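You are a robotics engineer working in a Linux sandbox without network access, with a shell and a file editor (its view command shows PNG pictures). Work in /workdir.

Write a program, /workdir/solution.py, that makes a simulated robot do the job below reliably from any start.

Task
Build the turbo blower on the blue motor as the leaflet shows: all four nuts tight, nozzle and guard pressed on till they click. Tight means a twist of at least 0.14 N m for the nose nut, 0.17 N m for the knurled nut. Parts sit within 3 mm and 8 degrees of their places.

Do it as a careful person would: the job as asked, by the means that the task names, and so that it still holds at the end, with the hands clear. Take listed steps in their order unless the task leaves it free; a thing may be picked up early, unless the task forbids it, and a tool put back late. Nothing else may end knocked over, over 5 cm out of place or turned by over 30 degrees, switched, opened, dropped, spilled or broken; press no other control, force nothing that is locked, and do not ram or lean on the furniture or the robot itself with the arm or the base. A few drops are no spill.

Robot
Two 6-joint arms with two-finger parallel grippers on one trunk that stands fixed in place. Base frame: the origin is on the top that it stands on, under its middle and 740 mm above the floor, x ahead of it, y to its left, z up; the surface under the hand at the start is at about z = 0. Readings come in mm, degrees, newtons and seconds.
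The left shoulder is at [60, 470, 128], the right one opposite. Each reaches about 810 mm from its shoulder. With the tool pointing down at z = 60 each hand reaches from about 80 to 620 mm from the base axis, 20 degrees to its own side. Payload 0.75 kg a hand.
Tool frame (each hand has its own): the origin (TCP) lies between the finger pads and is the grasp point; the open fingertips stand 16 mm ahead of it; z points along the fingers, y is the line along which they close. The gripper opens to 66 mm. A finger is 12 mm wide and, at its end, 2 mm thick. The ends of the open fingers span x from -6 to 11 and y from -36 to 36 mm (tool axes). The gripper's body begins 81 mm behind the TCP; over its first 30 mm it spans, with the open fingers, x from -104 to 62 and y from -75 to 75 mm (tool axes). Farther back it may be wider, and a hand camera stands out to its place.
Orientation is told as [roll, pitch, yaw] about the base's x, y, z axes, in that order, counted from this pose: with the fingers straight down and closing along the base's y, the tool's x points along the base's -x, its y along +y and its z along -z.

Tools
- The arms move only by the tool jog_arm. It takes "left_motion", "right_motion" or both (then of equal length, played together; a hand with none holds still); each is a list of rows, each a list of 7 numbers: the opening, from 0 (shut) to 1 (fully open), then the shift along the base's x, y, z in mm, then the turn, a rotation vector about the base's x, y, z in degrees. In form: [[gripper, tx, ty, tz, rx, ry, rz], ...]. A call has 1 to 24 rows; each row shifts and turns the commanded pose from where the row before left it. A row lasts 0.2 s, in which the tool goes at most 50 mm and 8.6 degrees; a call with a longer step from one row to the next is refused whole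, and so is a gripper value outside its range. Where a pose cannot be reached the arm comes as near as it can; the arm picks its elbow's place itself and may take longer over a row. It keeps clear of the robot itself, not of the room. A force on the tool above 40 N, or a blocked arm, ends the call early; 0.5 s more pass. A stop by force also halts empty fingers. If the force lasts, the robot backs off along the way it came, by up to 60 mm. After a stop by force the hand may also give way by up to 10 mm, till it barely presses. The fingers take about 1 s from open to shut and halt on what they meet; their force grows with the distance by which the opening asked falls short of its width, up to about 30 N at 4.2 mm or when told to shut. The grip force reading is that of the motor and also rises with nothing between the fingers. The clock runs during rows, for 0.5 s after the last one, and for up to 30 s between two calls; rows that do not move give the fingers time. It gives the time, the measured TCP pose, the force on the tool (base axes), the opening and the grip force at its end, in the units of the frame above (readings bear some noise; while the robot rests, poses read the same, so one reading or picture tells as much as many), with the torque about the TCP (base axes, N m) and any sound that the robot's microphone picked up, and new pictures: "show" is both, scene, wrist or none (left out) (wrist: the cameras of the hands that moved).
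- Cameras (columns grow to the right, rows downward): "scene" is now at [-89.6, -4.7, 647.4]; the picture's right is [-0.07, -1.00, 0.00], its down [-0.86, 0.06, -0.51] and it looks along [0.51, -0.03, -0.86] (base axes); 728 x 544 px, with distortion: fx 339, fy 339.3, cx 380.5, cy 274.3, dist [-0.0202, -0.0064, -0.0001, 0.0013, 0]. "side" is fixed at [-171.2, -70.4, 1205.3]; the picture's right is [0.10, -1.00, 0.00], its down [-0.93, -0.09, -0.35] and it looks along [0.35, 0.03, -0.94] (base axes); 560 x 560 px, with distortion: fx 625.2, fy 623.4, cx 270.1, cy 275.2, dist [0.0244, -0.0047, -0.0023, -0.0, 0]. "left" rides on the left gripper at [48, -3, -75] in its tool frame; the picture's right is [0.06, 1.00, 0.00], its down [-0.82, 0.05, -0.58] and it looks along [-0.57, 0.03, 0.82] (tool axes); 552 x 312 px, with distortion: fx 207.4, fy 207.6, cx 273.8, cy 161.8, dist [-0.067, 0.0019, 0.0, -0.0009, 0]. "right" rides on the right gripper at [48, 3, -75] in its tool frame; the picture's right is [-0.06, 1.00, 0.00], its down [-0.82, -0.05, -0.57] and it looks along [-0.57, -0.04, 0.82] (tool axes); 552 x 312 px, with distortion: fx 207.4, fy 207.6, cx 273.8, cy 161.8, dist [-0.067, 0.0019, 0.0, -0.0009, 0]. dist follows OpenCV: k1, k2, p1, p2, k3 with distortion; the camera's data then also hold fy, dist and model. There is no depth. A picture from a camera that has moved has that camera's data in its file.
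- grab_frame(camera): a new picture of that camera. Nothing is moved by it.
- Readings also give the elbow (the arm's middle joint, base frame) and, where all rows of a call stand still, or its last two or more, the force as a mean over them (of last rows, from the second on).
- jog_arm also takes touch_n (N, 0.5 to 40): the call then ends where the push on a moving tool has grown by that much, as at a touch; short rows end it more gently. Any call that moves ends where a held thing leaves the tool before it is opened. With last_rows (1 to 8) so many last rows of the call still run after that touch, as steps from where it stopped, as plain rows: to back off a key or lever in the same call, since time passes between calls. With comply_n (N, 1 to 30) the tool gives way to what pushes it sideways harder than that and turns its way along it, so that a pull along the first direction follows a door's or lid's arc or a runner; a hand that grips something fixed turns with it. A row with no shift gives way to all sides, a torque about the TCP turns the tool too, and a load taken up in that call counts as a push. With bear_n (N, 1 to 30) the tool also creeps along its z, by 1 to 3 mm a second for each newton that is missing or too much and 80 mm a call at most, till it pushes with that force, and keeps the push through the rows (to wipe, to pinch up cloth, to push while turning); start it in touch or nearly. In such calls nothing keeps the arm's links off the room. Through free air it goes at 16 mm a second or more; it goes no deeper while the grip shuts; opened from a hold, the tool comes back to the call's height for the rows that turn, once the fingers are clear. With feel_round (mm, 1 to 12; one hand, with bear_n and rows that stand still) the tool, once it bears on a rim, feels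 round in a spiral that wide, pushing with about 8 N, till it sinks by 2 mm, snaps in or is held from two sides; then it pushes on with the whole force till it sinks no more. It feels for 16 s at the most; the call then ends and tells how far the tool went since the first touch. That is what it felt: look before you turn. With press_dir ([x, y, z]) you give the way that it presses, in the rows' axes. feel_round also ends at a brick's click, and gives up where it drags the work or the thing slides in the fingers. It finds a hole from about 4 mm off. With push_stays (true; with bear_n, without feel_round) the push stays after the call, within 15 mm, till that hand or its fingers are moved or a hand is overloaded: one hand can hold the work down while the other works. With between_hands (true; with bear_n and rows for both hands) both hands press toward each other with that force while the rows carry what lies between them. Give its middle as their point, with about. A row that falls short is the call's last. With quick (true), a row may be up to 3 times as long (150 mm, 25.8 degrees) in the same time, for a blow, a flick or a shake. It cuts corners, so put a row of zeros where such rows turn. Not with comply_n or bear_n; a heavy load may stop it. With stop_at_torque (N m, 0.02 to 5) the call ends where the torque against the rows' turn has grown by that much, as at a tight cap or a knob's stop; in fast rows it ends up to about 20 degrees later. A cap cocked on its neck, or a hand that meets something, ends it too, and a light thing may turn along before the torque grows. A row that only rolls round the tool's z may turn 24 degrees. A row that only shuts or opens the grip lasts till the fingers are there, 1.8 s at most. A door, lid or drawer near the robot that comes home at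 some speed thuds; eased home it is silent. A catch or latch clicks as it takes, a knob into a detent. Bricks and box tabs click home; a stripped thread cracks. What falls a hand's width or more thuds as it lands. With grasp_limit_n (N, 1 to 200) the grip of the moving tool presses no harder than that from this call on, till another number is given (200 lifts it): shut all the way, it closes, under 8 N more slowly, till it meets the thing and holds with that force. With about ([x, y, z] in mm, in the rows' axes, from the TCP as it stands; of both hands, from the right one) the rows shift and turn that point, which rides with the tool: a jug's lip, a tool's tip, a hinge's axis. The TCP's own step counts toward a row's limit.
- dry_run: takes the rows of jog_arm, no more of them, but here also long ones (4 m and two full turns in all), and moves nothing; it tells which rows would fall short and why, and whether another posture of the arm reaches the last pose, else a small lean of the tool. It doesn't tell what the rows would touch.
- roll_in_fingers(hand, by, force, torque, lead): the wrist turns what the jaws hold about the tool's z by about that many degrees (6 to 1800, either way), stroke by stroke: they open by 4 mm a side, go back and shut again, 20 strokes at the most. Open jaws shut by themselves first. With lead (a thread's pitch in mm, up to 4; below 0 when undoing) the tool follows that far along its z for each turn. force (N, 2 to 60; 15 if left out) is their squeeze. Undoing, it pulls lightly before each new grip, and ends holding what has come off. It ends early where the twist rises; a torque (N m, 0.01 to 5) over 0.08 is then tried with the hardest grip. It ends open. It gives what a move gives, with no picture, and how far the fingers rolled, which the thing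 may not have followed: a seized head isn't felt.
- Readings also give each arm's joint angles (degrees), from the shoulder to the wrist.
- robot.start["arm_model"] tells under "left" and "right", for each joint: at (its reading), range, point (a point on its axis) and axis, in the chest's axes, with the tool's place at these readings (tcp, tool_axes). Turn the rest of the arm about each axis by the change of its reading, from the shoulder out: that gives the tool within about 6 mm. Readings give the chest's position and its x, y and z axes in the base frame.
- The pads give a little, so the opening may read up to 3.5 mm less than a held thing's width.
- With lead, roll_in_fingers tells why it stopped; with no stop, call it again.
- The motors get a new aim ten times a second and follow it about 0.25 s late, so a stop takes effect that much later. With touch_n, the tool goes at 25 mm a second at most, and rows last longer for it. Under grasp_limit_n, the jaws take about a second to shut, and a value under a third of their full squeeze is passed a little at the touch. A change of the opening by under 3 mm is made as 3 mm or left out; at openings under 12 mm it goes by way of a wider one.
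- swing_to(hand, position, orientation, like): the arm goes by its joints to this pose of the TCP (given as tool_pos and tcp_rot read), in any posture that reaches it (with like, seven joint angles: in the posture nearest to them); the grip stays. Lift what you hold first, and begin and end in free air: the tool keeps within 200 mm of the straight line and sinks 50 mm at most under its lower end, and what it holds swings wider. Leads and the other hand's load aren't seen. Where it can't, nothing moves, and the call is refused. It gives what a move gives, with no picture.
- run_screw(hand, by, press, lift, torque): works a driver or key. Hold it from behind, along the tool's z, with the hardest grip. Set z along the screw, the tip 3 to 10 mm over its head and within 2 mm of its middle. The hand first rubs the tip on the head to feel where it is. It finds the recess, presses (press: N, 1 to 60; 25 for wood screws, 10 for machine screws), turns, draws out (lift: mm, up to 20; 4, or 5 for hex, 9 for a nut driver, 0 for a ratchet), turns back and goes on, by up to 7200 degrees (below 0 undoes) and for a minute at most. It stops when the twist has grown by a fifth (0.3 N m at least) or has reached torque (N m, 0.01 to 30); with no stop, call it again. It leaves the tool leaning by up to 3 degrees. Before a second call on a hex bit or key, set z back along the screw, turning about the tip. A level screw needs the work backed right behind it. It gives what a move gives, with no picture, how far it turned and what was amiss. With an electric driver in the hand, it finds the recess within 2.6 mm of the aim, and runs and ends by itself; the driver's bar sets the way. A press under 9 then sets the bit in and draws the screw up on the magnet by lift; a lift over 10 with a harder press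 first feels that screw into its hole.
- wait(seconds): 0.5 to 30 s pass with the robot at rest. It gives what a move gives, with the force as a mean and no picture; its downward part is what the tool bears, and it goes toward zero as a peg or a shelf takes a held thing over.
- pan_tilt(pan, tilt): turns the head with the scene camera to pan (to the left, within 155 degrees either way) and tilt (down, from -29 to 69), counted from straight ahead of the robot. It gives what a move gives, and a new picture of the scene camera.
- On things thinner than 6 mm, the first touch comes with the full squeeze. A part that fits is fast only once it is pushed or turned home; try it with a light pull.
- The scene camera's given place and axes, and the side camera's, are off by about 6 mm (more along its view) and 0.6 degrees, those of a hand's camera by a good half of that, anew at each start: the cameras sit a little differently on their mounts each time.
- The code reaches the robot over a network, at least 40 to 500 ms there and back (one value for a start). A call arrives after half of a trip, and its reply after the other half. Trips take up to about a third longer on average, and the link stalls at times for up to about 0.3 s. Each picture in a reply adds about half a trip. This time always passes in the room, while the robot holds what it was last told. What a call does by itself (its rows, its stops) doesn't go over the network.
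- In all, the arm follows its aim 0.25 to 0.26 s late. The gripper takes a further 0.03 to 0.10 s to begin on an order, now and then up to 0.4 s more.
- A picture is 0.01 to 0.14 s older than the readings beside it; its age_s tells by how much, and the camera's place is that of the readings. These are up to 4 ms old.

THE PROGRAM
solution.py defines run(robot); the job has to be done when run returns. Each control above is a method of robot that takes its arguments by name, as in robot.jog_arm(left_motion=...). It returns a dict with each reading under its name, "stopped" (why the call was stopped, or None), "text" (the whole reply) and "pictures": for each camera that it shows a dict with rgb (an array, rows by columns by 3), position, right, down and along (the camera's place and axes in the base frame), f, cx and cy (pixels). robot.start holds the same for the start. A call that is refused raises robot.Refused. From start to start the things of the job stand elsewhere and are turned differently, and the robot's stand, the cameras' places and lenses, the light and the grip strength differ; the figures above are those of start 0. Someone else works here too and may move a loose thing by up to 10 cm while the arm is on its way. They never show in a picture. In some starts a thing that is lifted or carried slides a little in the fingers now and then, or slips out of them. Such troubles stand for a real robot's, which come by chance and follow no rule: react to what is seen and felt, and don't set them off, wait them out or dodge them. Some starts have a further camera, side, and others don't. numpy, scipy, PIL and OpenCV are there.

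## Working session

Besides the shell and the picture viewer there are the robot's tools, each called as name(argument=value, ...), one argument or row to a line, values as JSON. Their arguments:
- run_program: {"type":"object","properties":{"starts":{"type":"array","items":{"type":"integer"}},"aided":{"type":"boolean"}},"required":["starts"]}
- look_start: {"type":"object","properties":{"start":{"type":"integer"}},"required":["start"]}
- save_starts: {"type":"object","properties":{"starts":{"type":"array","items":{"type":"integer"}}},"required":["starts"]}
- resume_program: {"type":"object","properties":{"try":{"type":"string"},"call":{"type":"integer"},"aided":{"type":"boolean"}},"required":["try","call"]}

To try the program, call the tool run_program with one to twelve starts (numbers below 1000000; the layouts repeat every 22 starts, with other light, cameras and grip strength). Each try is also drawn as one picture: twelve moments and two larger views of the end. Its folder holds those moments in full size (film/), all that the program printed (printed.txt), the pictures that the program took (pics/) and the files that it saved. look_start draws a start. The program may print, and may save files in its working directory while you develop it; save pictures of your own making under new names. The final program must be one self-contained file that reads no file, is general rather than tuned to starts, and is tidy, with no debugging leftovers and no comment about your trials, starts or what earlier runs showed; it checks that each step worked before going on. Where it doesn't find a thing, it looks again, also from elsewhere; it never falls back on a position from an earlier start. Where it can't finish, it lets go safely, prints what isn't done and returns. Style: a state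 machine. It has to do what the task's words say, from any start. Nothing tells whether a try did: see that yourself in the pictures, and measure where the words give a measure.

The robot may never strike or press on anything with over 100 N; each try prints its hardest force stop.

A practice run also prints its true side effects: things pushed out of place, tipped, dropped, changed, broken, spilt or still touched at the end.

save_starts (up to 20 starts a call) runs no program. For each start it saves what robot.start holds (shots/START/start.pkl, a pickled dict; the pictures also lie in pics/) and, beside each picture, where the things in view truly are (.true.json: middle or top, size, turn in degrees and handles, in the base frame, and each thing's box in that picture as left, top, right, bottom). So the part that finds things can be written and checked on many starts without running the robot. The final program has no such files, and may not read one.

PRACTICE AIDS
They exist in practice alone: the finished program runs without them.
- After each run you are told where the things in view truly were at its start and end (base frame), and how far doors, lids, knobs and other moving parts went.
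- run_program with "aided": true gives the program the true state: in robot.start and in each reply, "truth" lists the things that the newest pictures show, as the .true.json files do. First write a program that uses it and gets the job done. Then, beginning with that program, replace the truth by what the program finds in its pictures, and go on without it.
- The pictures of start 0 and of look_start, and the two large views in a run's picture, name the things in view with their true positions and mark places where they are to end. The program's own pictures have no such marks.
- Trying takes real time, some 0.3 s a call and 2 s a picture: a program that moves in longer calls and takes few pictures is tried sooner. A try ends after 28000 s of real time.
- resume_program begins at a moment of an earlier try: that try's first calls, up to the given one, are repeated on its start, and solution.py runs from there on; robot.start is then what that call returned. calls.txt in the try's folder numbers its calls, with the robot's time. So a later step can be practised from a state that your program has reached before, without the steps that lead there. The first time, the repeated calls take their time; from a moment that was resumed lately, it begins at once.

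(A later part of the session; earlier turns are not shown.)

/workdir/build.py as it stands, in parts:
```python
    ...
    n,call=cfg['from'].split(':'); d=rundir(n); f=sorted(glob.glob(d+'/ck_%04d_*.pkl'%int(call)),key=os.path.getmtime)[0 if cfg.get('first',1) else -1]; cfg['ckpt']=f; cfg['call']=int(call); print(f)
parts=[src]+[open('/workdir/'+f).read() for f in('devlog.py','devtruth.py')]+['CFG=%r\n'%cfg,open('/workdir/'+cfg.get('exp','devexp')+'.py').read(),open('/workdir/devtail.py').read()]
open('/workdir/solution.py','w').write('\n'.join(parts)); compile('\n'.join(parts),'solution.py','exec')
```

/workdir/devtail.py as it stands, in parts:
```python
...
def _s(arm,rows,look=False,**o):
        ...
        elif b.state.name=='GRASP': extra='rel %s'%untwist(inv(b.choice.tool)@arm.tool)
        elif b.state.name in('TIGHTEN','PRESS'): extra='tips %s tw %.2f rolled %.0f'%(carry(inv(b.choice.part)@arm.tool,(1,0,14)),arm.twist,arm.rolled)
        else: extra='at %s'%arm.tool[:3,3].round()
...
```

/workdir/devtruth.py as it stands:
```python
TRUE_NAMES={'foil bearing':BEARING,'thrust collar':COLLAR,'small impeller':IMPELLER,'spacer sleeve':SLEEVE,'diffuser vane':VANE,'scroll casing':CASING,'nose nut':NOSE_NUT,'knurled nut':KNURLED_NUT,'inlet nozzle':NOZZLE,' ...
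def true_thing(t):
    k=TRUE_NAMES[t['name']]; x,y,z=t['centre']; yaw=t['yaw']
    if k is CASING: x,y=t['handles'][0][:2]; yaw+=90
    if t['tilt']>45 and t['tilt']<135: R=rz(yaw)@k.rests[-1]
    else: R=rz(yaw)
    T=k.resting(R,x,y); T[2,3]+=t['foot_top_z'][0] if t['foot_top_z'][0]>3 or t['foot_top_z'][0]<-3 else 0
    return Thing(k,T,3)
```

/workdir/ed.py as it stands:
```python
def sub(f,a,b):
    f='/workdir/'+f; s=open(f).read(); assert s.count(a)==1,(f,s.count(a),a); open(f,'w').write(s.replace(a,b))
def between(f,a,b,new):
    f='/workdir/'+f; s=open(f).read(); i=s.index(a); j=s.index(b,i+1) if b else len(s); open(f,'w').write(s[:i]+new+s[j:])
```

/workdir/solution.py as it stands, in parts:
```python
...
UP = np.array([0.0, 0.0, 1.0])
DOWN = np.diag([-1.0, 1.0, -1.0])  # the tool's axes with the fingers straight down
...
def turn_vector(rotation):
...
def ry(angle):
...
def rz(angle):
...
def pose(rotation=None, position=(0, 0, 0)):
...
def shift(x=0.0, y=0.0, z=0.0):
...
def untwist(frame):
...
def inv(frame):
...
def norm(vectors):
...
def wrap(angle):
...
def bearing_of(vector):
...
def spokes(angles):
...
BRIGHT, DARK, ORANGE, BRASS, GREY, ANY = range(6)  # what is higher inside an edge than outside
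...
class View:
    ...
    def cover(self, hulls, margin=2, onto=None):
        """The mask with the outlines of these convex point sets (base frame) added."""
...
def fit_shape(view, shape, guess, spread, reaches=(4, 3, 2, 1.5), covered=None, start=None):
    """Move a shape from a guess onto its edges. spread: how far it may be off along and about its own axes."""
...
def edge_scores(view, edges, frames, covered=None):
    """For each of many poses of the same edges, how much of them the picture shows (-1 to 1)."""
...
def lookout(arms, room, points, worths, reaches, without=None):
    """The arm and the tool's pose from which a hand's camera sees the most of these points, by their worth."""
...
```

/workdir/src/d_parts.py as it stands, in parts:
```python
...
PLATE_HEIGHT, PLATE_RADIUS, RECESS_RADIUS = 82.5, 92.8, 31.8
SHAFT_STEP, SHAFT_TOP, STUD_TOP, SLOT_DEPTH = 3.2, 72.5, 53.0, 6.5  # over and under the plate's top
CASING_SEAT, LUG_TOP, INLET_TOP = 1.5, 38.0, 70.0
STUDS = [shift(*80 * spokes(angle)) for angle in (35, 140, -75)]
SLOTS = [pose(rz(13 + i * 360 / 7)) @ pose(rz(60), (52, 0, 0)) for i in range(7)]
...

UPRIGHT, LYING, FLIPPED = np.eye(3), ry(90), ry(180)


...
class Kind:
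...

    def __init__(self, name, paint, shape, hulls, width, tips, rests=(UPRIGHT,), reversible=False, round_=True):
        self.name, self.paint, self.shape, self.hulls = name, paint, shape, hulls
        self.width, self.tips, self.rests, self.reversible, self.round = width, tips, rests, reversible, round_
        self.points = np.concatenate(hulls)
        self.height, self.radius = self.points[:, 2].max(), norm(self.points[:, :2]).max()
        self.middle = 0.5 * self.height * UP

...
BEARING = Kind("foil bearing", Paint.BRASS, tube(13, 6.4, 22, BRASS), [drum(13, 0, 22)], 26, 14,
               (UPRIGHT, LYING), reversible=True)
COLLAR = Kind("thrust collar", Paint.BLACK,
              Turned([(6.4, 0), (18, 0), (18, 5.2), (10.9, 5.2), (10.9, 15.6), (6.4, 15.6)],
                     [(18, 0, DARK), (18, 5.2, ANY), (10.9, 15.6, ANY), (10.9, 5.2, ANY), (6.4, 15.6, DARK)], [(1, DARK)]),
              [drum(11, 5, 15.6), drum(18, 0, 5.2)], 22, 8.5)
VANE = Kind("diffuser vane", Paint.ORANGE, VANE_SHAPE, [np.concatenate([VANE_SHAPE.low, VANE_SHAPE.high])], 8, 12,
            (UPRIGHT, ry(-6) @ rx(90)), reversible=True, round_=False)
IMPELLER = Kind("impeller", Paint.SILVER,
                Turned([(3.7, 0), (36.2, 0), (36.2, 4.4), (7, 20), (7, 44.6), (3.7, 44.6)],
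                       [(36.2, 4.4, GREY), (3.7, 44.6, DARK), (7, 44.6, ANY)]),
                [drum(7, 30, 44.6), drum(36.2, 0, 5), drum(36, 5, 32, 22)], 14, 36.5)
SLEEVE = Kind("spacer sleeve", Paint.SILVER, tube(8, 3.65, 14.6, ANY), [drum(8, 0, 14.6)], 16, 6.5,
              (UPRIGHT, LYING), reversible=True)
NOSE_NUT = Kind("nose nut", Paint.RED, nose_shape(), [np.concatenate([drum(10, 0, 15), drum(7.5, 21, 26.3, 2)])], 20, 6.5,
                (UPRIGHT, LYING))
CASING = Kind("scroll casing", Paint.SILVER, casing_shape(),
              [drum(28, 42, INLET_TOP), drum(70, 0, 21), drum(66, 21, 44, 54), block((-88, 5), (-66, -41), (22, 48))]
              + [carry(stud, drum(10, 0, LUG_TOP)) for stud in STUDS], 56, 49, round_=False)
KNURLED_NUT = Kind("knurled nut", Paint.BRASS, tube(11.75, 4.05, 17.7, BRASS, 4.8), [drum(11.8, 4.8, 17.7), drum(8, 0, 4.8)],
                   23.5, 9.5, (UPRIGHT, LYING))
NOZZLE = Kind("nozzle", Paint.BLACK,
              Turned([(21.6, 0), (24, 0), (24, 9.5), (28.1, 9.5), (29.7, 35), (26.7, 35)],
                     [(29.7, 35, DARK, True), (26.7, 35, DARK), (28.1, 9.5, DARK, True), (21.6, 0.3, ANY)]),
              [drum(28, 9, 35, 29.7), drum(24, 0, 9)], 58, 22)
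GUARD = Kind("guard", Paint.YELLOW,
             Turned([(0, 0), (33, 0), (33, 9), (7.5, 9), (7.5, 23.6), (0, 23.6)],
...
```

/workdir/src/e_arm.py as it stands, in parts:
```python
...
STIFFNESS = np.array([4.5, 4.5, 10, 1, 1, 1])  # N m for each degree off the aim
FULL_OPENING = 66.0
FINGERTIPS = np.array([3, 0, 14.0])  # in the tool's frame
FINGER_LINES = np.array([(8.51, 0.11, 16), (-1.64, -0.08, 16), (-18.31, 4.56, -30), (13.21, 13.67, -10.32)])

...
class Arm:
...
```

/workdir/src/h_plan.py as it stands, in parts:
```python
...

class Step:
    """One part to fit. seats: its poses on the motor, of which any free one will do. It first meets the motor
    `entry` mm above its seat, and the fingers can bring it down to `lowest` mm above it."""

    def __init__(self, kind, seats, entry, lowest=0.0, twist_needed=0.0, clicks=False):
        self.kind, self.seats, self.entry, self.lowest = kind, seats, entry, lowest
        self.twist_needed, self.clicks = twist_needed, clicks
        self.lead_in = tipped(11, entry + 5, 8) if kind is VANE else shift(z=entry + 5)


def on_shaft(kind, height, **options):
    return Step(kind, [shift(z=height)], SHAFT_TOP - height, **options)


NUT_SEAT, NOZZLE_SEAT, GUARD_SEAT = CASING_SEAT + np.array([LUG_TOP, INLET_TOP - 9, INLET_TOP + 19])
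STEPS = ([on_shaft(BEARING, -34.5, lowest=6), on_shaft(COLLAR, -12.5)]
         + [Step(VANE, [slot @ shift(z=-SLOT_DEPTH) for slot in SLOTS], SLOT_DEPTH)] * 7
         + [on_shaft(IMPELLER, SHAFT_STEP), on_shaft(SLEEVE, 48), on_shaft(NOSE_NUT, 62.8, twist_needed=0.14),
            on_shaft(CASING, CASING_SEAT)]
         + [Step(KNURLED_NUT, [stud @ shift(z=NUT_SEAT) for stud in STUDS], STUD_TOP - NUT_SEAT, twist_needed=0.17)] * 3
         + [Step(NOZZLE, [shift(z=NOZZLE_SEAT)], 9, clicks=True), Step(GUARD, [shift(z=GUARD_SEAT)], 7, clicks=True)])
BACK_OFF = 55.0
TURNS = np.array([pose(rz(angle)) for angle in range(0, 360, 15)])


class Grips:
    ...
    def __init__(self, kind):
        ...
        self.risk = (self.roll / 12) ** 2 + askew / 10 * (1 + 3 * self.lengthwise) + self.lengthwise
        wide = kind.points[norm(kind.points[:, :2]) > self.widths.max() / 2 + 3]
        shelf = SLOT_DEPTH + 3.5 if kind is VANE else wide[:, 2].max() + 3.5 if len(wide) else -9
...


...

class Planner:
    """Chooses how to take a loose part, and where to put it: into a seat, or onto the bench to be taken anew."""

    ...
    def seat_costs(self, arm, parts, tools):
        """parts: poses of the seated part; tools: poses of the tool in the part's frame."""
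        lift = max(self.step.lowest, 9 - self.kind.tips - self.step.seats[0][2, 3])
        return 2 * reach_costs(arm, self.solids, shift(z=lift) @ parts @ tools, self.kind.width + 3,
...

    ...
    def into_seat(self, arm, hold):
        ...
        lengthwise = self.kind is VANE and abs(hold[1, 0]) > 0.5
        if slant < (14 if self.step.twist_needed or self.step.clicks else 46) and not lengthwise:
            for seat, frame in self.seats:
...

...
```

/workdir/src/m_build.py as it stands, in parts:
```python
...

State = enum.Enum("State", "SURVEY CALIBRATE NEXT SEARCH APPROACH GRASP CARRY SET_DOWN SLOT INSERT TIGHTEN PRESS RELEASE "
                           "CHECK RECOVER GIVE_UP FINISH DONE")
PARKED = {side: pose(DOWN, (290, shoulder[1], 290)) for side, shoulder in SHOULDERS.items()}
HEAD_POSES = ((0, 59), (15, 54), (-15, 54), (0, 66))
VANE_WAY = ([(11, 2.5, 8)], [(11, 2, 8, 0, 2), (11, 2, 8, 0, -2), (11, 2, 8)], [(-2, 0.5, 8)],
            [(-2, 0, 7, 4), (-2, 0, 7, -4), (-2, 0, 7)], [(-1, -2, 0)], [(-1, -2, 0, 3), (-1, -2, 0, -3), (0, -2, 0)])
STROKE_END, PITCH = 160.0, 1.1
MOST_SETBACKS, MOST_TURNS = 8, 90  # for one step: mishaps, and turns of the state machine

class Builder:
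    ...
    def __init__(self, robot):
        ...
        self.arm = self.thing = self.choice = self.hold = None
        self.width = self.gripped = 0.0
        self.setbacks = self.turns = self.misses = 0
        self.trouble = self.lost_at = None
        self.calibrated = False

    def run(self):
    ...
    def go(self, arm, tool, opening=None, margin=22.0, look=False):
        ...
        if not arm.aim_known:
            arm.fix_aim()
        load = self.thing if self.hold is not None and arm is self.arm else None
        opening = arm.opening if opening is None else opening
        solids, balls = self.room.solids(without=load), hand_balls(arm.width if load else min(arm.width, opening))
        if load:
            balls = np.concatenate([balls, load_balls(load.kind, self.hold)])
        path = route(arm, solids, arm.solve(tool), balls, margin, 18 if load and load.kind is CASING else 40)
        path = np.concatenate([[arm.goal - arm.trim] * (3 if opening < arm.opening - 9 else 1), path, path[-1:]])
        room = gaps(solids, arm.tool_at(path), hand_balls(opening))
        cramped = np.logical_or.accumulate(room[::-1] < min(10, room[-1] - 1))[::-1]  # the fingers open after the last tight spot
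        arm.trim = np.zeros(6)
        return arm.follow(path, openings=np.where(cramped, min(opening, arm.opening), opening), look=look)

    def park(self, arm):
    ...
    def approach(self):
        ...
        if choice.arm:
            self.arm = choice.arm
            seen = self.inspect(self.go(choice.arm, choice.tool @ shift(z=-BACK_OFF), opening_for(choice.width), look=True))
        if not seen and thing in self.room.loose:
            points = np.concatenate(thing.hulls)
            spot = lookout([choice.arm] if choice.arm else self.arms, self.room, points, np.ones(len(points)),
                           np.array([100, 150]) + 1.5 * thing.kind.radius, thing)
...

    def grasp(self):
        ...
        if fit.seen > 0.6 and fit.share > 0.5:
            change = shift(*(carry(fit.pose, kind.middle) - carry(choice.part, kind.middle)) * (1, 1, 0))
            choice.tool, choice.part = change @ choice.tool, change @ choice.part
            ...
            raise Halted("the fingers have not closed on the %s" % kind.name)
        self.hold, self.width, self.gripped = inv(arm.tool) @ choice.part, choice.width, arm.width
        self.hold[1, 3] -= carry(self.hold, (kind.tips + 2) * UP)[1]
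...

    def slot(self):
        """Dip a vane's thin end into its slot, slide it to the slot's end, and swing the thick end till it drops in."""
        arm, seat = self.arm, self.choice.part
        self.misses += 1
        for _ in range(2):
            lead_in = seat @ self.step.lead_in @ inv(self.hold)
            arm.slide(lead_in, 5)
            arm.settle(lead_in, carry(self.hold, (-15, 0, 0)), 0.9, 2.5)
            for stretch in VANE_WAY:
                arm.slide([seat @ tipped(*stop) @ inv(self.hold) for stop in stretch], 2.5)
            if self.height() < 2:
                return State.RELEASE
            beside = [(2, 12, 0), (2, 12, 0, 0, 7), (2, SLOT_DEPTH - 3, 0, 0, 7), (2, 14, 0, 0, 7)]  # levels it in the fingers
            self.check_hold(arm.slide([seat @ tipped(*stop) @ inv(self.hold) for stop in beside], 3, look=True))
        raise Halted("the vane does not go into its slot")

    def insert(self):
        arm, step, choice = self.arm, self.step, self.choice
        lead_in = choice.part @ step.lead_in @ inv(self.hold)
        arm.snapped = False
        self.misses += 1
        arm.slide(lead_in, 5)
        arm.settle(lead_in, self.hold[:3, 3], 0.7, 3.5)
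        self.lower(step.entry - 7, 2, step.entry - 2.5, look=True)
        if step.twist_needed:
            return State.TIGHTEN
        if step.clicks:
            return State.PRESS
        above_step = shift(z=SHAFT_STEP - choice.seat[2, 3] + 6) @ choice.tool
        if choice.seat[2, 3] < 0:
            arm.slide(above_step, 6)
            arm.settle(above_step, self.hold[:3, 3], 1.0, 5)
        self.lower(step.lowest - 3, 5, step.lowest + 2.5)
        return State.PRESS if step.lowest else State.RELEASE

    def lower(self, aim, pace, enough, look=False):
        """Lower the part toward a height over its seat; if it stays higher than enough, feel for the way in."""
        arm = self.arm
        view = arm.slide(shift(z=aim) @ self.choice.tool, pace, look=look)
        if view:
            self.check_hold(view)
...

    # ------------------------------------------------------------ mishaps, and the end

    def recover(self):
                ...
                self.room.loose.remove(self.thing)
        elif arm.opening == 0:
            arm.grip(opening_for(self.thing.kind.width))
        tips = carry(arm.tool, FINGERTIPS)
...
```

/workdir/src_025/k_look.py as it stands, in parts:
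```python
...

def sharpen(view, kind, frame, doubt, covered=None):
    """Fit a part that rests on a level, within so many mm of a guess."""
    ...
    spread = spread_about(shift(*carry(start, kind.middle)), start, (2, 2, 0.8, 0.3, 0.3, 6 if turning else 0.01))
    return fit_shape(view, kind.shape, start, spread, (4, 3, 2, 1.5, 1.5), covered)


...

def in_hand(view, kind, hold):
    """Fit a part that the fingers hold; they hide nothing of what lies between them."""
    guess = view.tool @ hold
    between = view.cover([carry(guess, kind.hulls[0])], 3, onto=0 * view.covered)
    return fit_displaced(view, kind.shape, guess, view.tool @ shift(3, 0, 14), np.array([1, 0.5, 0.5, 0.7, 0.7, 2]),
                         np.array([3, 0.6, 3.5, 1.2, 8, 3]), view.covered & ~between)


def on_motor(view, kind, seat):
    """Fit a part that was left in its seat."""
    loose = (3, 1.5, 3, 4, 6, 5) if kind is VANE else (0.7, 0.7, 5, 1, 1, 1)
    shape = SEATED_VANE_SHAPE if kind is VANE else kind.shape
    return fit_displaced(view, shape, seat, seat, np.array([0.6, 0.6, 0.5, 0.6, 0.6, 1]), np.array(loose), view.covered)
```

```bash
cd /workdir && cat > t.py <<'EOF'
from ed import *
P='src/h_plan.py'
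between(P,'class Step:','BACK_OFF = ','''class Step:
    """One part to fit. seats: its poses on the motor, of which any free one will do. It first meets the motor `entry` mm
    above its seat, and left to itself it `stays` so far above it. A nut is then turned till it has the twist `needed`;
    for a part that is pressed home, `pressing` is the fingers' opening and the height on the part where they end."""

    def __init__(self, kind, seats, entry, stays=0.0, needed=0.0, pressing=None, clicks=False):
        self.kind, self.seats, self.entry, self.stays = kind, seats, entry, stays
        self.needed, self.pressing, self.clicks = needed, pressing, clicks
        self.lead_in = tipped(11, entry + 5, 8) if kind is VANE else shift(z=entry + 5)


def on_shaft(kind, height, **options):
    return Step(kind, [shift(z=height)], SHAFT_TOP - height, **options)


NUT_SEAT, NOZZLE_SEAT, GUARD_SEAT = CASING_SEAT + np.array([LUG_TOP, INLET_TOP - 9, INLET_TOP + 19])
STEPS = ([on_shaft(BEARING, -34.5, stays=7, pressing=(17.5, 22)), on_shaft(COLLAR, -12.5)]
         + [Step(VANE, [slot @ shift(z=-SLOT_DEPTH) for slot in SLOTS], SLOT_DEPTH)] * 7
         + [on_shaft(IMPELLER, SHAFT_STEP), on_shaft(SLEEVE, 48), on_shaft(NOSE_NUT, 62.8, stays=6, needed=0.14),
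            on_shaft(CASING, CASING_SEAT)]
         + [Step(KNURLED_NUT, [stud @ shift(z=NUT_SEAT) for stud in STUDS], STUD_TOP - NUT_SEAT, stays=7.5, needed=0.17)] * 3
         + [Step(NOZZLE, [shift(z=NOZZLE_SEAT)], 9, pressing=(40, 28), clicks=True),
            Step(GUARD, [shift(z=GUARD_SEAT)], 7, stays=2, pressing=(5, 23.6), clicks=True)])
''')
sub(P,"lift = max(self.step.lowest, 9 - self.kind.tips - self.step.seats[0][2, 3])","lift = max(0, 9 - self.kind.tips - self.step.seats[0][2, 3])")
sub(P,"(14 if self.step.twist_needed or self.step.clicks else 46)","(14 if self.step.needed or self.step.clicks else 46)")
sub(P,"""        wide = kind.points[""","""        if kind is CASING:  # the studs' lugs must show beside the fingers
            self.risk += 3 * (np.abs(wrap(self.side[:, None] + 180 - STUD_ANGLES)).min(1) < 28)
        wide = kind.points[""")
sub(P,'''class Planner:''','''def presser(arms, spot):
    """The arm and the tool's pose in which the fingers' ends best push straight down on a spot, and that point of them."""
    choices = []
    for arm, slant in itertools.product(arms, range(-12, 13, 3)):
        tip = np.array([3.5 - np.clip(slant, -4, 4), 0, 16])
        tools = shift(*spot) @ TURNS @ pose(ry(slant) @ DOWN) @ shift(*-tip)
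        costs = (arm.strain(tools) + arm.strain(shift(z=20) @ tools) / 4 + remoteness(tools, arm.tool) / 1000
                 + (slant / 8) ** 2 + norm(spot - SHOULDERS[arm.side]) / 80)
        choices.append((Choice(costs.min(), arm, tools[costs.argmin()]), tip))
    return min(choices, key=lambda entry: entry[0])


class Planner:''')
D='src/d_parts.py'
sub(D,"STUDS = [shift(*80 * spokes(angle)) for angle in (35, 140, -75)]","STUD_ANGLES = (35, 140, -75)\nSTUDS = [shift(*80 * spokes(angle)) for angle in STUD_ANGLES]")

K='src/k_look.py'
sub(K,'''def sharpen(view''','''def turned_onto_lugs(view, kind, frame, covered):
    """The casing's pose turned about its axis till it meets the holes in its lugs, if they show; any other part's as it is."""
    if kind is not CASING:
        return frame
    edges = kind.shape.edges(carry(inv(frame), view.pose[:3, 3]))
    holes = edges[(norm(edges.points[:, :2]) > 71) & (edges.cue == DARK)]
    frames = frame @ np.array([pose(rz(yaw)) for yaw in np.arange(-25, 25.1, 0.5)])
    scores = edge_scores(view, holes, frames, covered)
    return frames[scores.argmax()] if scores.max() > 0.48 else frame


def sharpen(view''')
sub(K,'''    return fit_shape(view, kind.shape, start, spread, (4, 3, 2, 1.5, 1.5), covered)
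''','''    fit = fit_shape(view, kind.shape, start, spread, (4, 3, 2, 1.5, 1.5), covered)
    start = turned_onto_lugs(view, kind, fit.pose, covered)
    return fit if start is fit.pose else fit_shape(view, kind.shape, start, spread, (2, 1.5, 1.5), covered)
''')
between(K,'def in_hand(','def on_motor(','''def in_hand(view, kind, hold):
    """Fit a part that the fingers hold; they hide nothing of what lies between them."""
    guess = view.tool @ hold
    covered = view.covered & ~view.cover([carry(guess, kind.hulls[0])], 3, onto=0 * view.covered)
    for _ in range(2):
        fit = fit_displaced(view, kind.shape, guess, view.tool @ shift(3, 0, 14), np.array([1, 0.5, 0.5, 0.7, 0.7, 2]),
                            np.array([3, 0.6, 3.5, 1.2, 8, 3]), covered)
        guess = turned_onto_lugs(view, kind, fit.pose, covered)
        if remoteness(guess, fit.pose) < 1.2:
            break
    return fit


''')

M='src/m_build.py'
sub(M,'''INSERT TIGHTEN PRESS RELEASE "
                           "CHECK RECOVER''','''INSERT TIGHTEN PRESS RELEASE "
                           "CHECK RECOVER''')
between(M,'VANE_WAY = ','MOST_SETBACKS','''VANE_IN = ([(11, 2.5, 8)], [(-2, 0.5, 8)])  # stretches of a vane's way, as arguments of tipped
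VANE_HOME = ([(-2, 0, 7, 4), (-2, 0, 7, -4), (-2, 0, 7)], [(-1, -2, 0)], [(-1, -2, 0, 3), (-1, -2, 0, -3), (0, -2, 0)])
STROKE_END, THREAD_TURNS = 160.0, 6
PADS = np.array([1.0, 0, 14])  # the middle of a nut in the tool's frame
''')
sub(M,"        self.width = self.gripped = 0.0\n","        self.width = self.gripped = self.rise = 0.0\n")
sub(M,"        self.calibrated = False\n","        self.calibrated = self.secured = False\n")
sub(M,'''            self.arm = choice.arm
            seen = self.inspect(self.go(choice.arm, choice.tool @ shift(z=-BACK_OFF), opening_for(choice.width), look=True))
''','''            self.arm = choice.arm
            thing.failed_grips.append(choice.tool)  # till the hand has got there
            seen = self.inspect(self.go(choice.arm, choice.tool @ shift(z=-BACK_OFF), opening_for(choice.width), look=True))
            thing.failed_grips.pop()
''')
between(M,'''            change = shift(*(carry(fit.pose, kind.middle)''','''        self.hold, self.width, self.gripped''','''            middle = carry(choice.part, kind.middle)
            moved = shift(*(carry(fit.pose, kind.middle) - middle) * (1, 1, 0))
            turned = pose(rz(turn_vector(fit.pose @ inv(choice.part))[2]), middle) @ shift(*-middle)
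            choice.tool, choice.part = moved @ choice.tool, moved @ turned @ choice.part
        arm.settle(choice.tool @ near, FINGERTIPS, 1.8, 4)
        if kind is VANE and not thing.upright:  # it is so flat that the fingertips have to touch the ground
            for depth in (4, 7, 10):
                arm.slide(shift(z=-depth) @ choice.tool, 4)
                if (arm.tool - arm.aimed)[2, 3] > 2.5:
                    break
        else:
            arm.slide(choice.tool, 6)
            arm.settle(choice.tool, FINGERTIPS, 1.5, 2.0, tries=3)
        arm.grip(0, 14 if kind is BEARING else FIRM)
        if not -6.5 < arm.width - choice.width < 3:
            raise Halted("the fingers have not closed on the %s" % kind.name)
''')
sub('src/e_arm.py',"FULL_OPENING = 66.0\n","FULL_OPENING = 66.0\nLOOSE, FIRM = 4, 200  # limits of the grip's force\n")
between(M,'    def slot(self):','    # ------------------------------------------------------------ mishaps','''    def slot(self):
        """Dip a vane's thin end into its slot, slide it to the slot's end, and swing the thick end till it drops in."""
        arm, seat = self.arm, self.choice.part
        self.misses += 1
        for _ in range(3):
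            lead_in = seat @ self.step.lead_in @ inv(self.hold)
            arm.slide(lead_in, 5)
            arm.settle(lead_in, carry(self.hold, (-15, 0, 0)), 0.9, 2.5)
            self.guide(seat, VANE_IN)
            drift = carry(inv(self.choice.part) @ arm.tool @ self.hold, (-15, 0, 0))[1]
            self.guide(seat, VANE_HOME)
            if self.height() < 3.2:
                arm.grip(0, LOOSE)
                with contextlib.suppress(Halted):
                    self.guide(seat, [[(0, -5, 0)]])
                return self.leave()
            self.stand_vane()
            seat = seat @ shift(y=-np.clip(0.8 * drift, -2, 2))
        raise Halted("the vane does not go into its slot")

    def guide(self, seat, way):
        for stretch in way:
            self.arm.slide([seat @ tipped(*stop) @ inv(self.hold) for stop in stretch], 2.5)

    def stand_vane(self):
        """A vane that was pressed may have turned in the fingers; stand it on the plate beside its slot to level it."""
        arm, seat = self.arm, self.choice.part
        self.guide(seat, [[(2, 12, 0), (2, 12, 0, 0, 7), (2, SLOT_DEPTH - 3, 0, 0, 7)]])
        arm.grip(0, LOOSE)
        arm.grip(0, FIRM)
        standing = untwist(inv(seat) @ arm.tool @ self.hold)
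        self.hold = inv(arm.tool) @ seat @ twist(standing * (1, 1, 0, 0, 0, 1) + (0, 0, SLOT_DEPTH, 0, 0, 0))
        self.check_hold(arm.slide(seat @ tipped(2, 14, 0, 0, 7) @ inv(self.hold), 3, look=True))

    def insert(self):
        """Lower a part onto the shaft, a stud or the inlet as far as it goes by itself."""
        arm, step, choice = self.arm, self.step, self.choice
        lead_in = choice.part @ step.lead_in @ inv(self.hold)
        self.misses += 1
        arm.slide(lead_in, 5)
        arm.settle(lead_in, self.hold[:3, 3], 0.7, 3.5)
        self.lower(step.entry - 7, 2, step.entry - 2.5)
        if choice.seat[2, 3] < 0:
            above_step = shift(z=SHAFT_STEP - choice.seat[2, 3] + 6) @ choice.tool
            arm.slide(above_step, 6)
            arm.settle(above_step, self.hold[:3, 3], 1.0, 5)
        if step.entry > 20:
            self.lower(step.stays - 4, 5, step.stays + 2.5)
        if not step.kind.round and abs(turn_vector(inv(choice.part) @ arm.tool @ self.hold)[2]) > 5:
            raise Halted("the %s is beside the studs" % step.kind.name)
        return self.leave()

    def lower(self, aim, pace, enough):
        """Lower the part toward a height over its seat; if it stays higher than enough, feel for the way in."""
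        arm = self.arm
        self.check_hold(arm.slide(shift(z=aim) @ self.choice.tool, pace, look=True))
        if self.height() > enough:
            self.check_hold(arm.send([arm.row()] * 3, look=True, bear_n=4, feel_round=3, press_dir=[0, 0, -1]))
            if self.height() > enough:
                raise Halted("the %s does not go in" % self.thing.kind.name)
            self.choice.tool = shift(z=-self.height()) @ arm.tool

    def leave(self):
        """From here on the part counts as being on the motor."""
        step = self.step
        self.rise = np.clip(self.height(), 0, step.stays + 2 * bool(step.pressing))
        self.secured = not (step.needed or step.pressing)
        self.thing.pose, self.hold = self.choice.part, None
        self.room.loose.remove(self.thing)
        self.room.built.append(self.thing)
        return State.TIGHTEN if step.needed else State.RELEASE

    def round_nut(self):
        """The pose, at the wrist's present turn, in which the fingers are on either side of the nut."""
        tool = pose(self.choice.tool[:3, :3])
        tool = tool @ pose(rz(bearing_of((inv(tool) @ self.arm.tool)[:, 0])))
        return shift(*carry(self.choice.part, (self.rise + self.step.kind.tips + 2) * UP) - carry(tool, PADS)) @ tool

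    def regrip(self, roll):
        """Let go of the nut, wind the wrist back to this angle and take the nut again."""
        arm, kind = self.arm, self.step.kind
        arm.grip(kind.width + 9)
        if arm.rolled > roll + 1:
            arm.settle(self.round_nut(), PADS, 3, 5, tries=2)
            arm.roll(roll - arm.rolled)
        arm.settle(self.round_nut(), PADS, 1.6, 2.2, tries=4)
        arm.relax()
        arm.grip(0, FIRM)
        if arm.width < 0.6 * kind.width:
            raise Halted("the %s is not on its thread" % kind.name)

    def wrench(self):
        """Turn on by short steps till the fingers slip on the nut and wander off; return the most twist that was felt."""
        arm, twists = self.arm, []
        start = carry(arm.tool, PADS)
        while len(twists) < 4 and norm(carry(arm.tool, PADS) - start) < 2.5:
            arm.roll(12, 7)
            twists.append(arm.twist)
        return max(twists)

    def tighten(self):
        """Run a nut down by long strokes of the wrist, then wrench it till two grips have each shown it tight."""
        arm, step = self.arm, self.step
        seated, proofs = False, 0
        for _ in range(24):
            self.regrip(STROKE_END - 60 if seated else -STROKE_END)
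            before = arm.rolled
            if seated:
                felt = self.wrench()
                seated, proofs = felt > 0.125, proofs + (felt > step.needed + 0.04)
            else:
                try:
                    arm.roll(STROKE_END - before, 14, stop_at_torque=0.1)
                except Halted as stop:
                    seated = "torque" in str(stop)
            self.rise = max(self.rise - step.stays / THREAD_TURNS * (arm.rolled - before) / 360, 0)
            if proofs == 2:
                self.secured, self.rise = True, 0.0
                return State.RELEASE
        raise Halted("the %s does not get tight" % step.kind.name)

    def press(self):
        """Push a part home with the fingers' ends, harder and harder, till it clicks or is down."""
        step = self.step
        opening, height = step.pressing
        choice, tip = presser(self.arms, carry(self.choice.part, height * UP))
        arm = self.arm = choice.arm
        self.go(arm, shift(z=max(step.entry + 12 - height, self.rise + 16)) @ choice.tool, opening, margin=12)
        touching = False
        for force in range(12, 61, 8):
            if not touching:
                arm.slide(shift(z=self.rise + 6) @ choice.tool, 6)
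                arm.settle(shift(z=self.rise + 6) @ choice.tool, tip, 1.2, 3.5)
                arm.slide(shift(z=self.rise - 3) @ choice.tool, 3)
            self.rise = (arm.tool - choice.tool)[2] @ (*tip, 1)
            try:
                arm.push(shift(z=self.rise) @ choice.tool, tip, force)
                self.rise, touching = (arm.tool - choice.tool)[2] @ (*tip, 1), True
            except Halted:
                arm.fix_aim()
                touching = False
            self.secured = self.clicked() if step.clicks else force > 25 and self.rise < force / 30 - 0.4
            if self.secured:
                self.rise = 0.0
                return State.RELEASE
        raise Halted("the %s does not go home" % step.kind.name)

    def clicked(self):
        return any(arm.snapped for arm in self.arms)

    def release(self):
        """Let go, and draw the hand up till it is clear of the part."""
        arm, step = self.arm, self.step
        if arm.opening == 0:
            arm.grip(min(self.width + 8, FULL_OPENING), FIRM)
        top = self.choice.part[2, 3] + max(step.kind.height + self.rise, step.entry) + 14
        arm.slide(shift(z=max(top - carry(arm.aimed, FINGERTIPS)[2], 10)) @ arm.aimed, 8, rest=0)
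        self.secured |= step.clicks and self.clicked()
        return State.CHECK

    def in_seat(self):
        """Whether a picture shows the part where it was left, from where the hand is or else from elsewhere."""
        kind, seat = self.step.kind, shift(z=self.rise) @ self.choice.part
        if on_motor(self.arm.look(), kind, seat).share > 0.45:
            return True
        points = np.maximum(carry(seat, kind.points), (-np.inf, -np.inf, PLATE_HEIGHT + 4))
        for arm in sorted(self.arms, key=lambda arm: arm is not self.arm):
            with contextlib.suppress(Blocked):
                spot = lookout([arm], self.room, points, np.ones(len(points)), np.array([110, 160]) + kind.radius, self.thing)
                if on_motor(self.go(arm, spot.tool, FULL_OPENING, look=True), kind, seat).share > 0.45:
                    return True
        return False

    def check(self):
        """See that the part sits where it belongs; then fasten it, or go on to the next."""
        step, thing = self.step, self.thing
        if not self.in_seat():
            self.room.built.remove(thing)
            self.lost_at, self.thing = thing.middle, None
            raise Halted("the %s is not in its seat" % step.kind.name)
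        if not self.secured and step.pressing:
            return State.PRESS
        if not self.secured:
            self.go(self.arm, shift(z=step.kind.height + 20) @ self.choice.tool, step.kind.width + 9)
            self.arm.slide(shift(z=self.rise + 3) @ self.choice.tool, 6)
            return State.TIGHTEN
        self.filled.append(self.choice.seat)
        self.steps.pop(0)
        self.setbacks = self.turns = 0
        self.refuted, self.lost_at, self.thing = [], None, None
        for arm in self.arms:
            arm.snapped = False
        return State.NEXT

''')
between(M,'''        arm.fix_aim()
        if self.hold is not None:
            arm.grip(0)''','''        elif arm.opening == 0:''','''        arm.fix_aim()
        if self.hold is not None:
            arm.grip(0, 14 if self.step.kind is BEARING else FIRM)
            if arm.width < 0.5 * self.gripped:
                self.lost_at = (arm.tool @ self.hold)[:3, 3]
                if self.choice.seat is not None and norm((self.lost_at - self.choice.part[:3, 3])[:2]) < 15:
                    self.leave()  # it may have dropped into its seat
                else:
                    self.room.loose.remove(self.thing)
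                self.hold = None
        if self.thing in self.room.built:
            return State.RELEASE
''')
sub(M,"        elif arm.opening == 0:\n            arm.grip(opening_for","        if self.hold is None and arm.opening == 0:\n            arm.grip(opening_for")
sub(M,"arm.grip(0, 14 if self.step.kind is BEARING else FIRM)","arm.grip(0, self.step.kind.squeeze)")
sub(M,"arm.grip(0, 14 if kind is BEARING else FIRM)","arm.grip(0, kind.squeeze)")
sub('src/e_arm.py',"LOOSE, FIRM = 4, 200  # limits of the grip's force\n","")
sub(D,"UPRIGHT, LYING, FLIPPED = np.eye(3), ry(90), ry(180)\n","UPRIGHT, LYING = np.eye(3), ry(90)\nLOOSE, GENTLE, FIRM = 4, 14, 200  # limits of the grip's force\n")
sub(D,"reversible=False, round_=True):","reversible=False, round_=True, squeeze=FIRM):")
sub(D,"        self.points = np.concatenate(hulls)\n","        self.squeeze = squeeze\n        self.points = np.concatenate(hulls)\n")
sub(D,"""26, 14,
               (UPRIGHT, LYING), reversible=True)""","""26, 14,
               (UPRIGHT, LYING), reversible=True, squeeze=GENTLE)""")
sub('devtail.py',"elif b.state.name in('TIGHTEN','PRESS'): extra","elif b.state.name=='PRESS': extra='tips %s tilt %.0f'%(carry(inv(b.choice.part)@arm.tool,(3.5,0,16)),tilt_of(arm.tool))\n        elif b.state.name=='TIGHTEN': extra")
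EOF
python t.py && grep -n FLIPPED src/* ; python build.py && python -c "
import solution"; python - <<'EOF'
from dv import *
for sl in (-10,10):
    T=pose(ry(sl)@DOWN); print(sl,[carry(T,(x,0,16))[2].round(2) for x in (-1.6,8.5)], 3.5-np.clip(sl,-4,4))
EOF
```

```text
-10 [np.float64(-15.48), np.float64(-17.23)] 7.5
10 [np.float64(-16.03), np.float64(-14.28)] -0.5
```

```bash
cd /workdir && cat > t.py <<'EOF'
from ed import *
M='src/m_build.py'
sub(M,"self.lower(step.entry - 7, 2, step.entry - 2.5)","self.lower(step.entry - 7, 2, max(step.entry - 2.5, (step.entry + step.stays) / 2))")
sub(M,'''                arm.slide(shift(z=self.rise + 6) @ choice.tool, 6)
                arm.settle(shift(z=self.rise + 6) @ choice.tool, tip, 1.2, 3.5)''','''                arm.slide(shift(z=self.rise + 9) @ choice.tool, 6)
                arm.settle(shift(z=self.rise + 9) @ choice.tool, tip, 1.2, 4)''')
EOF
python t.py; python build.py from=25_2:717
```

```text
/workdir/runs/025_start2/ck_0717_INSERT.pkl
```

resume_program(
  try="runs/025_start2",
  call=717,
  aided=true,
)

```text
start 2: the program ran to its end; ended at 2125 s after 264 calls; force stops 55, the hardest at 51 N; side effects: none; picture: runs/030_start2/film.png
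truly, at the start (base frame, mm): foil bearing middle [191.0, 250.0, 11.0], turned -141.0 degrees; thrust collar middle [276.0, 487.0, 8.0], turned 101.0 degrees; small impeller middle [-37.0, 239.0, 23.0], turned 121.0 degrees; spacer sleeve middle [467.0, 223.0, 8.0], turned 94.0 degrees; diffuser vane middle [269.0, 176.0, 12.0], turned -146.0 degrees; diffuser vane middle [398.0, 163.0, 12.0], turned -48.0 degrees; diffuser vane middle [391.0, 346.0, 12.0], turned 109.0 degrees; diffuser vane middle [241.0, 341.0, 12.0], turned -61.0 degrees; diffuser vane middle [462.0, 464.0, 12.0], turned -180.0 degrees; diffuser vane middle [92.0, 44.0, 12.0], turned -143.0 degrees; diffuser vane middle [348.0, 170.0, 12.0], turned 146.0 degrees; scroll casing middle [386.0, -131.0, 35.0], turned 80.0 degrees; nose nut middle [338.0, -301.0, 10.0], turned 150.0 degrees; knurled nut middle [158.0, -306.0, 9.0], turned 104.0 degrees; knurled nut middle [144.0, -127.0, 9.0], turned -35.0 degrees; knurled nut middle [202.0, -113.0, 9.0], turned 161.0 degrees
truly, at the end (base frame, mm): foil bearing middle [270.0, 50.0, 59.0], turned -143.0 degrees; thrust collar middle [270.0, 50.0, 78.0], turned -4.0 degrees; small impeller middle [270.0, 50.0, 108.0], turned -150.0 degrees; spacer sleeve middle [270.0, 50.0, 138.0], turned 135.0 degrees; diffuser vane middle [229.0, 17.0, 88.0], turned -82.0 degrees; diffuser vane middle [220.0, 62.0, 88.0], turned -133.0 degrees; diffuser vane middle [248.0, 97.0, 88.0], turned 176.0 degrees; diffuser vane middle [321.0, 61.0, 88.0], turned 73.0 degrees; diffuser vane middle [292.0, 96.0, 88.0], turned 124.0 degrees; diffuser vane middle [270.0, -2.0, 88.0], turned -30.0 degrees; diffuser vane middle [310.0, 18.0, 88.0], turned 21.0 degrees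; scroll casing middle [266.0, 42.0, 119.0], turned -90.0 degrees; nose nut middle [270.0, 50.0, 158.0], turned 63.0 degrees; knurled nut middle [335.0, 96.0, 131.0], turned -55.0 degrees; knurled nut middle [291.0, -27.0, 131.0], turned 37.0 degrees; knurled nut middle [209.0, 102.0, 131.0], turned 167.0 degrees
end DONE left 0 built 17 calls 981 ['#752 the nozzle does not go home', '#783 the nozzle does not go home', '#814 the nozzle does not go home', '#847 the nozzle does not go home', '#880 the nozzle does not go home'] 9
```

```bash
cd /workdir && python tr.py 30_2 all 717 790 | cut -c1-190; python tr.py 30_2 all 960 990 | cut -c1-150 | tail -12
```

```text
#717 INSERT nozzle left 2 cpu 1
 #718 r rows 3 w 58.2 gf 33 F [14. 30. 9.] rel [-0.2 1.6 11.6 -0.5 -0.5 0.2]
 #719 r rows 2 w 58.2 gf 33 F [14. 31. 9.] rel [0.1 -1.3 9.9 -0.5 -0.6 0.3]
 #720 r rows 2 w 58.2 gf 33 F [-13. -26. -11.] rel [0. -0. 17.3 -0.2 -0.2 0.3]
 #721 r rows 8 w 58.2 gf 33 F [13. 29. 10.] rel [-0.9 0.9 6.3 -0.2 0. 0.2]
 in_hand nozzle share 0.87 n 243 seen 1.00 [0.1 0. -0.1 0. -0.1 -0.] near 0.87 far 0.87 [0.1 0. -0.1 0. -0.2 -0.] at [272.9 50. 169.1]
#721 RELEASE nozzle left 2 cpu 1
 #722 r rows 3 w 66.0 gf 0 F [12. 28. 8.] at [273. 47. 184.]
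 #723 r rows 4 w 66.0 gf 0 F [-13. -28. -13.] at [272. 46. 214.]
#723 CHECK nozzle left 2 cpu 1
 #724 r rows 1 w 66.0 gf 0 F [-11. -26. -11.] at [272. 46. 214.]
 on_motor nozzle share 0.73 n 206 seen 1.00 [-3. 0.3 -2.6 -0.8 0.8 -0.] near 0.73 far 0.80 [-4.3 -0.5 -2.5 -2.3 3.7 0.] at [272.6 53.1 161.9]
#724 PRESS nozzle left 2 cpu 1
 #725 r rows 22 w 66.0 gf 0 F [12. 2. 8.] tips [499.3 148.9 131.4] tilt 1
 #726 l rows 19 w 39.6 gf 0 F [-6. 14. -5.] tips [-0.3 0.1 46.] tilt 0
 #727 l rows 3 w 39.6 gf 0 F [6. -13. 4.] tips [-0.1 -0.3 35.3] tilt 0
 #728 l rows 6 w 39.6 gf 0 F [6. -12. 4.] tips [-0.1 -0.5 31.1] tilt 0
 #729 l rows 6 w 38.8 gf 0 F [-1. 1. 5.] tips [-1.9 0.4 27.5] tilt 1
 #730 l rows 6 w 39.1 gf 0 F [-3. 6. -3.] tips [-2.3 -0.3 26.9] tilt 1 stopped in row 3 (left hand): the force on the tool passed its limit at 40 N (the readings are from after the stop)
 #732 l rows 3 w 39.6 gf 0 F [-1. 4. -8.] tips [-0.3 -0.4 37.3] tilt 0
 #733 l rows 6 w 39.6 gf 0 F [8. -15. 6.] tips [-1. 0.1 29.2] tilt 0
 #734 l rows 6 w 38.2 gf 0 F [0. 0. 13.] tips [-2.1 -0. 26.2] tilt 1 stopped in row 5 (left hand): the force on the tool passed its limit at 40 N (the readings are from after the stop)
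 #736 l rows 4 w 40.2 gf 0 F [-2. 7. -5.] tips [0.5 -1.2 40.6] tilt 0
 #737 l rows 2 w 40.2 gf 0 F [-6. 12. -3.] tips [-0.1 0.5 40.5] tilt 0
 #738 l rows 5 w 40.2 gf 0 F [5. -9. 5.] tips [-1.6 2. 29.5] tilt 0
 #739 l rows 6 w 39.0 gf 0 F [5. -4. 9.] tips [-2.2 -0.1 26.9] tilt 0 stopped in row 3 (left hand): the force on the tool passed its limit at 40 N (the readings are from after the stop)
 #741 l rows 3 w 39.8 gf 0 F [-9. 19. -9.] tips [-1.1 0.3 38.6] tilt 0
 #742 l rows 6 w 39.7 gf 0 F [4. -8. 7.] tips [-0.5 -0.6 30.1] tilt 0
 #743 l rows 6 w 39.4 gf 0 F [-1. 1. 0.] tips [-2.3 -0.5 26.9] tilt 1 stopped in row 4 (left hand): the force on the tool passed its limit at 42 N (the readings are from after the stop)
 #745 l rows 4 w 40.6 gf 0 F [-6. 14. -10.] tips [-0. 0.1 39.3] tilt 0
 #746 l rows 6 w 40.3 gf 0 F [8. -15. 6.] tips [-0.4 -0.2 30.8] tilt 0
 #747 l rows 6 w 38.9 gf 0 F [-2. 3. 3.] tips [-2.4 0.1 26.6] tilt 1 stopped in row 4 (left hand): the force on the tool passed its limit at 42 N (the readings are from after the stop)
 #749 l rows 4 w 39.8 gf 0 F [3. -3. -4.] tips [-0.2 0. 38.5] tilt 0
 #750 l rows 5 w 39.8 gf 0 F [8. -18. 6.] tips [-0.7 0.6 29.9] tilt 0
 #751 l rows 6 w 39.2 gf 0 F [0. 4. 3.] tips [-2.3 -0.4 27.3] tilt 1 stopped in row 3 (left hand): the force on the tool passed its limit at 44 N (the readings are from after the stop)
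!! the nozzle does not go home
#752 RECOVER nozzle left 2 cpu 2
#753 RELEASE nozzle left 2 cpu 2
 #754 l rows 3 w 39.7 gf 0 F [-8. 17. -7.] at [276. 54. 210.]
#754 CHECK nozzle left 2 cpu 2
 #755 l rows 1 w 39.7 gf 0 F [-4. 8. -3.] at [276. 54. 210.]
 on_motor nozzle share 0.45 n 101 seen 0.82 [-1.7 0.5 -0.5 -0.7 -1.6 0.] near 0.45 far 0.82 [-4.9 0.3 -1.8 -1.6 3.4 -0.] at [272.7 52.6 163.8]
#755 PRESS nozzle left 2 cpu 2
 #756 l rows 4 w 39.7 gf 0 F [10. -17. 5.] tips [-0.3 -0.3 43.6] tilt 0
 #757 l rows 3 w 39.7 gf 0 F [11. -23. 7.] tips [0.1 -0.1 36.6] tilt 0
 #758 l rows 6 w 39.7 gf 0 F [8. -14. 6.] tips [0.1 -1.9 32.3] tilt 1
 #759 l rows 6 w 39.0 gf 0 F [2. -0. 8.] tips [-2. 0.6 27.3] tilt 1
 #760 l rows 6 w 39.5 gf 0 F [-0. 3. -3.] tips [-2.3 -0.2 27.4] tilt 1 stopped in row 3 (left hand): the force on the tool passed its limit at 40 N (the readings are from after the stop)
 #762 l rows 3 w 39.7 gf 0 F [-1. 2. -9.] tips [-0.3 -0.4 34.8] tilt 0
 #763 l rows 6 w 39.7 gf 0 F [6. -10. 6.] tips [0.6 -2.1 32.5] tilt 1
 #764 l rows 6 w 39.2 gf 0 F [7. -12. 5.] tips [-1.7 -1.2 28.1] tilt 0 stopped in row 3 (left hand): the force on the tool passed its limit at 40 N (the readings are from after the stop)
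 #766 l rows 4 w 39.7 gf 0 F [-9. 20. -8.] tips [-0.7 -0.1 41.1] tilt 0
 #767 l rows 6 w 39.4 gf 0 F [5. -12. 8.] tips [0.2 -0.1 31.3] tilt 0
 #768 l rows 6 w 39.4 gf 0 F [0. 0. -3.] tips [-2.4 -0.1 27.2] tilt 1 stopped in row 3 (left hand): the force on the tool passed its limit at 40 N (the readings are from after the stop)
 #770 l rows 4 w 39.7 gf 0 F [-9. 18. -8.] tips [0.5 -1.1 41.9] tilt 0
 #771 l rows 2 w 39.7 gf 0 F [-5. 10. -1.] tips [-0.6 0.7 41.8] tilt 0
 #772 l rows 6 w 39.7 gf 0 F [5. -11. 7.] tips [-1. 1.4 31.] tilt 0
 #773 l rows 6 w 39.1 gf 0 F [-1. 4. -2.] tips [-2.3 -0.4 26.9] tilt 1 stopped in row 4 (left hand): the force on the tool passed its limit at 40 N (the readings are from after the stop)
 #775 l rows 4 w 40.2 gf 0 F [-2. 3. -9.] tips [-0.5 0.2 39.7] tilt 0
 #776 l rows 6 w 39.8 gf 0 F [8. -17. 6.] tips [0.4 -1.4 32.4] tilt 0
 #777 l rows 6 w 39.8 gf 0 F [5. -9. 8.] tips [-2.2 -0. 28.] tilt 1 stopped in row 3 (left hand): the force on the tool passed its limit at 40 N (the readings are from after the stop)
 #779 l rows 4 w 40.1 gf 0 F [-5. 11. -9.] tips [-0. -1.6 42.5] tilt 0
 #780 l rows 2 w 40.1 gf 0 F [-9. 16. -5.] tips [-0.4 0.4 42.] tilt 0
 #781 l rows 5 w 40.1 gf 0 F [5. -12. 6.] tips [-0.4 1.4 31.3] tilt 0
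 #782 l rows 6 w 38.3 gf 0 F [2. -5. 8.] tips [-2.6 0. 26.] tilt 2 stopped in row 4 (left hand): the force on the tool passed its limit at 49 N (the readings are from after the stop)
!! the nozzle does not go home
#783 RECOVER nozzle left 2 cpu 2
#784 RELEASE nozzle left 2 cpu 2
 #785 l rows 3 w 39.7 gf 0 F [-10. 19. -9.] at [275. 54. 211.]
#785 CHECK nozzle left 2 cpu 2
 #786 l rows 1 w 39.7 gf 0 F [-9. 19. -8.] at [275. 54. 211.]
 on_motor nozzle share 0.50 n 111 seen 0.82 [-1.9 0.3 -1.7 -0.8 -1.3 -0.] near 0.50 far 0.85 [-5.1 0. -3.3 -1.8 3.9 0.] at [272.6 52.6 164.1]
#786 PRESS nozzle left 2 cpu 2
 #787 l rows 4 w 39.7 gf 0 F [12. -22. 8.] tips [0.6 -0. 44.2] tilt 0
 #788 l rows 3 w 39.7 gf 0 F [12. -21. 6.] tips [0.4 -0.3 37.1] tilt 0
 #789 l rows 6 w 39.1 gf 0 F [6. -14. 10.] tips [0.7 -1.6 32.2] tilt 0
 #790 l rows 6 w 39.2 gf 0 F [-4. 10. 8.] tips [-1.9 0.2 27.5] tilt 1
 #973 l rows 6 w 38.9 gf 0 F [1. -5. 4.] tips [-2.2 -0.5 26.5] tilt 1 stopped in row 4 (left hand): the force on the tool passed its limit at 43 N (th
 #975 l rows 4 w 39.6 gf 0 F [0. -0. -7.] tips [-0.1 -0.4 38.] tilt 0
 #976 l rows 6 w 39.6 gf 0 F [7. -14. 6.] tips [0.3 -1.1 31.7] tilt 1
 #977 l rows 6 w 39.1 gf 0 F [5. -8. 4.] tips [-2.4 -0.7 27.3] tilt 1 stopped in row 3 (left hand): the force on the tool passed its limit at 40 N (th
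!! the nozzle does not go home
#978 GIVE_UP nozzle left 2 cpu 4
Not finished (the nozzle does not go home). Not fitted: 1 nozzle, 1 guard.
#978 FINISH left 0 cpu 4
 #979 l rows 17 w 65.8 gf 0 F [8. -10. 1.] at [298. 82. 198.] stopped in row 4 (left hand): the force on the tool passed its limit at 49 N (the readin
!! stopped in row 4 (left hand): the force on the tool passed its limit at 49 N (the readings are from after the stop); the commanded pose is now the 
#979 FINISH left 0 cpu 4
 #981 l rows 17 w 65.8 gf 0 F [12. -0. 6.] at [289. 470. 291.]
```

```bash
cd /workdir && cat pics.py showfit.py; ls runs/030_start2/pics | head; ls runs/030_start2/film
```

```text
from dv import *
import sys
# pics.py run n1,n2,.. [scale] [x0,y0,x1,y1]
ns=[int(x) for x in sys.argv[2].split(',')]; k=float(sys.argv[3]) if len(sys.argv)>3 else 1.5; b=[int(x) for x in sys.argv[4].split(',')] if len(sys.argv)>4 else [0,0,9999,9999]
ims=[]
for e in getlog(sys.argv[1]):
    if 'r' in e and e['n'] in ns:
        for p in e['r']['pictures'].values():
            if p['file']: im=up(rgb(p)[b[1]:b[3],b[0]:b[2]],k); cv2.putText(im,str(e['n']),(0,14),0,.5,(255,255,255)); ims.append(im)
save('a',grid(ims,max(1,min(len(ims),int(1700//ims[0].shape[1])))))
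from fits import *
# showfit.py runs filter [from to] [scale]: whole pictures with the fit
ims=[]; k_=float(sys.argv[5]) if len(sys.argv)>5 else 1
for n in sys.argv[1].split(','):
  for k in notes(n):
    if not all(w in k['fn']+k['kind'] for w in sys.argv[2].split(',')): continue
    if len(sys.argv)>3 and not int(sys.argv[3])<=k['n']<=int(sys.argv[4]): continue
    im=overlay(k['v'],[(KN[k['kind']].shape,k['pose'])],2,10,[0,0,999,999]); im=cv2.resize(im,None,fx=k_/2,fy=k_/2,interpolation=cv2.INTER_AREA)
    cv2.putText(im,'%s %d %s %.2f'%(n,k['n'],k['fn'],k['share']),(0,14),0,.5,(255,255,255)); ims.append(im)
save('a',grid(ims[:12],max(1,int(1700//ims[0].shape[1]))))
1019_left.json
1019_left.png
783_right.json
783_right.png
787_right.json
787_right.png
790_right.json
790_right.png
822_left.json
822_left.png
00_136s.png
01_178s.png
02_250s.png
03_312s.png
04_398s.png
05_548s.png
06_678s.png
07_926s.png
08_1139s.png
09_1410s.png
10_1929s.png
11_2125s.png
```

```bash
cd /workdir && python pics.py 30_2 721,724,755 1.5
```

```text
(no output)
```

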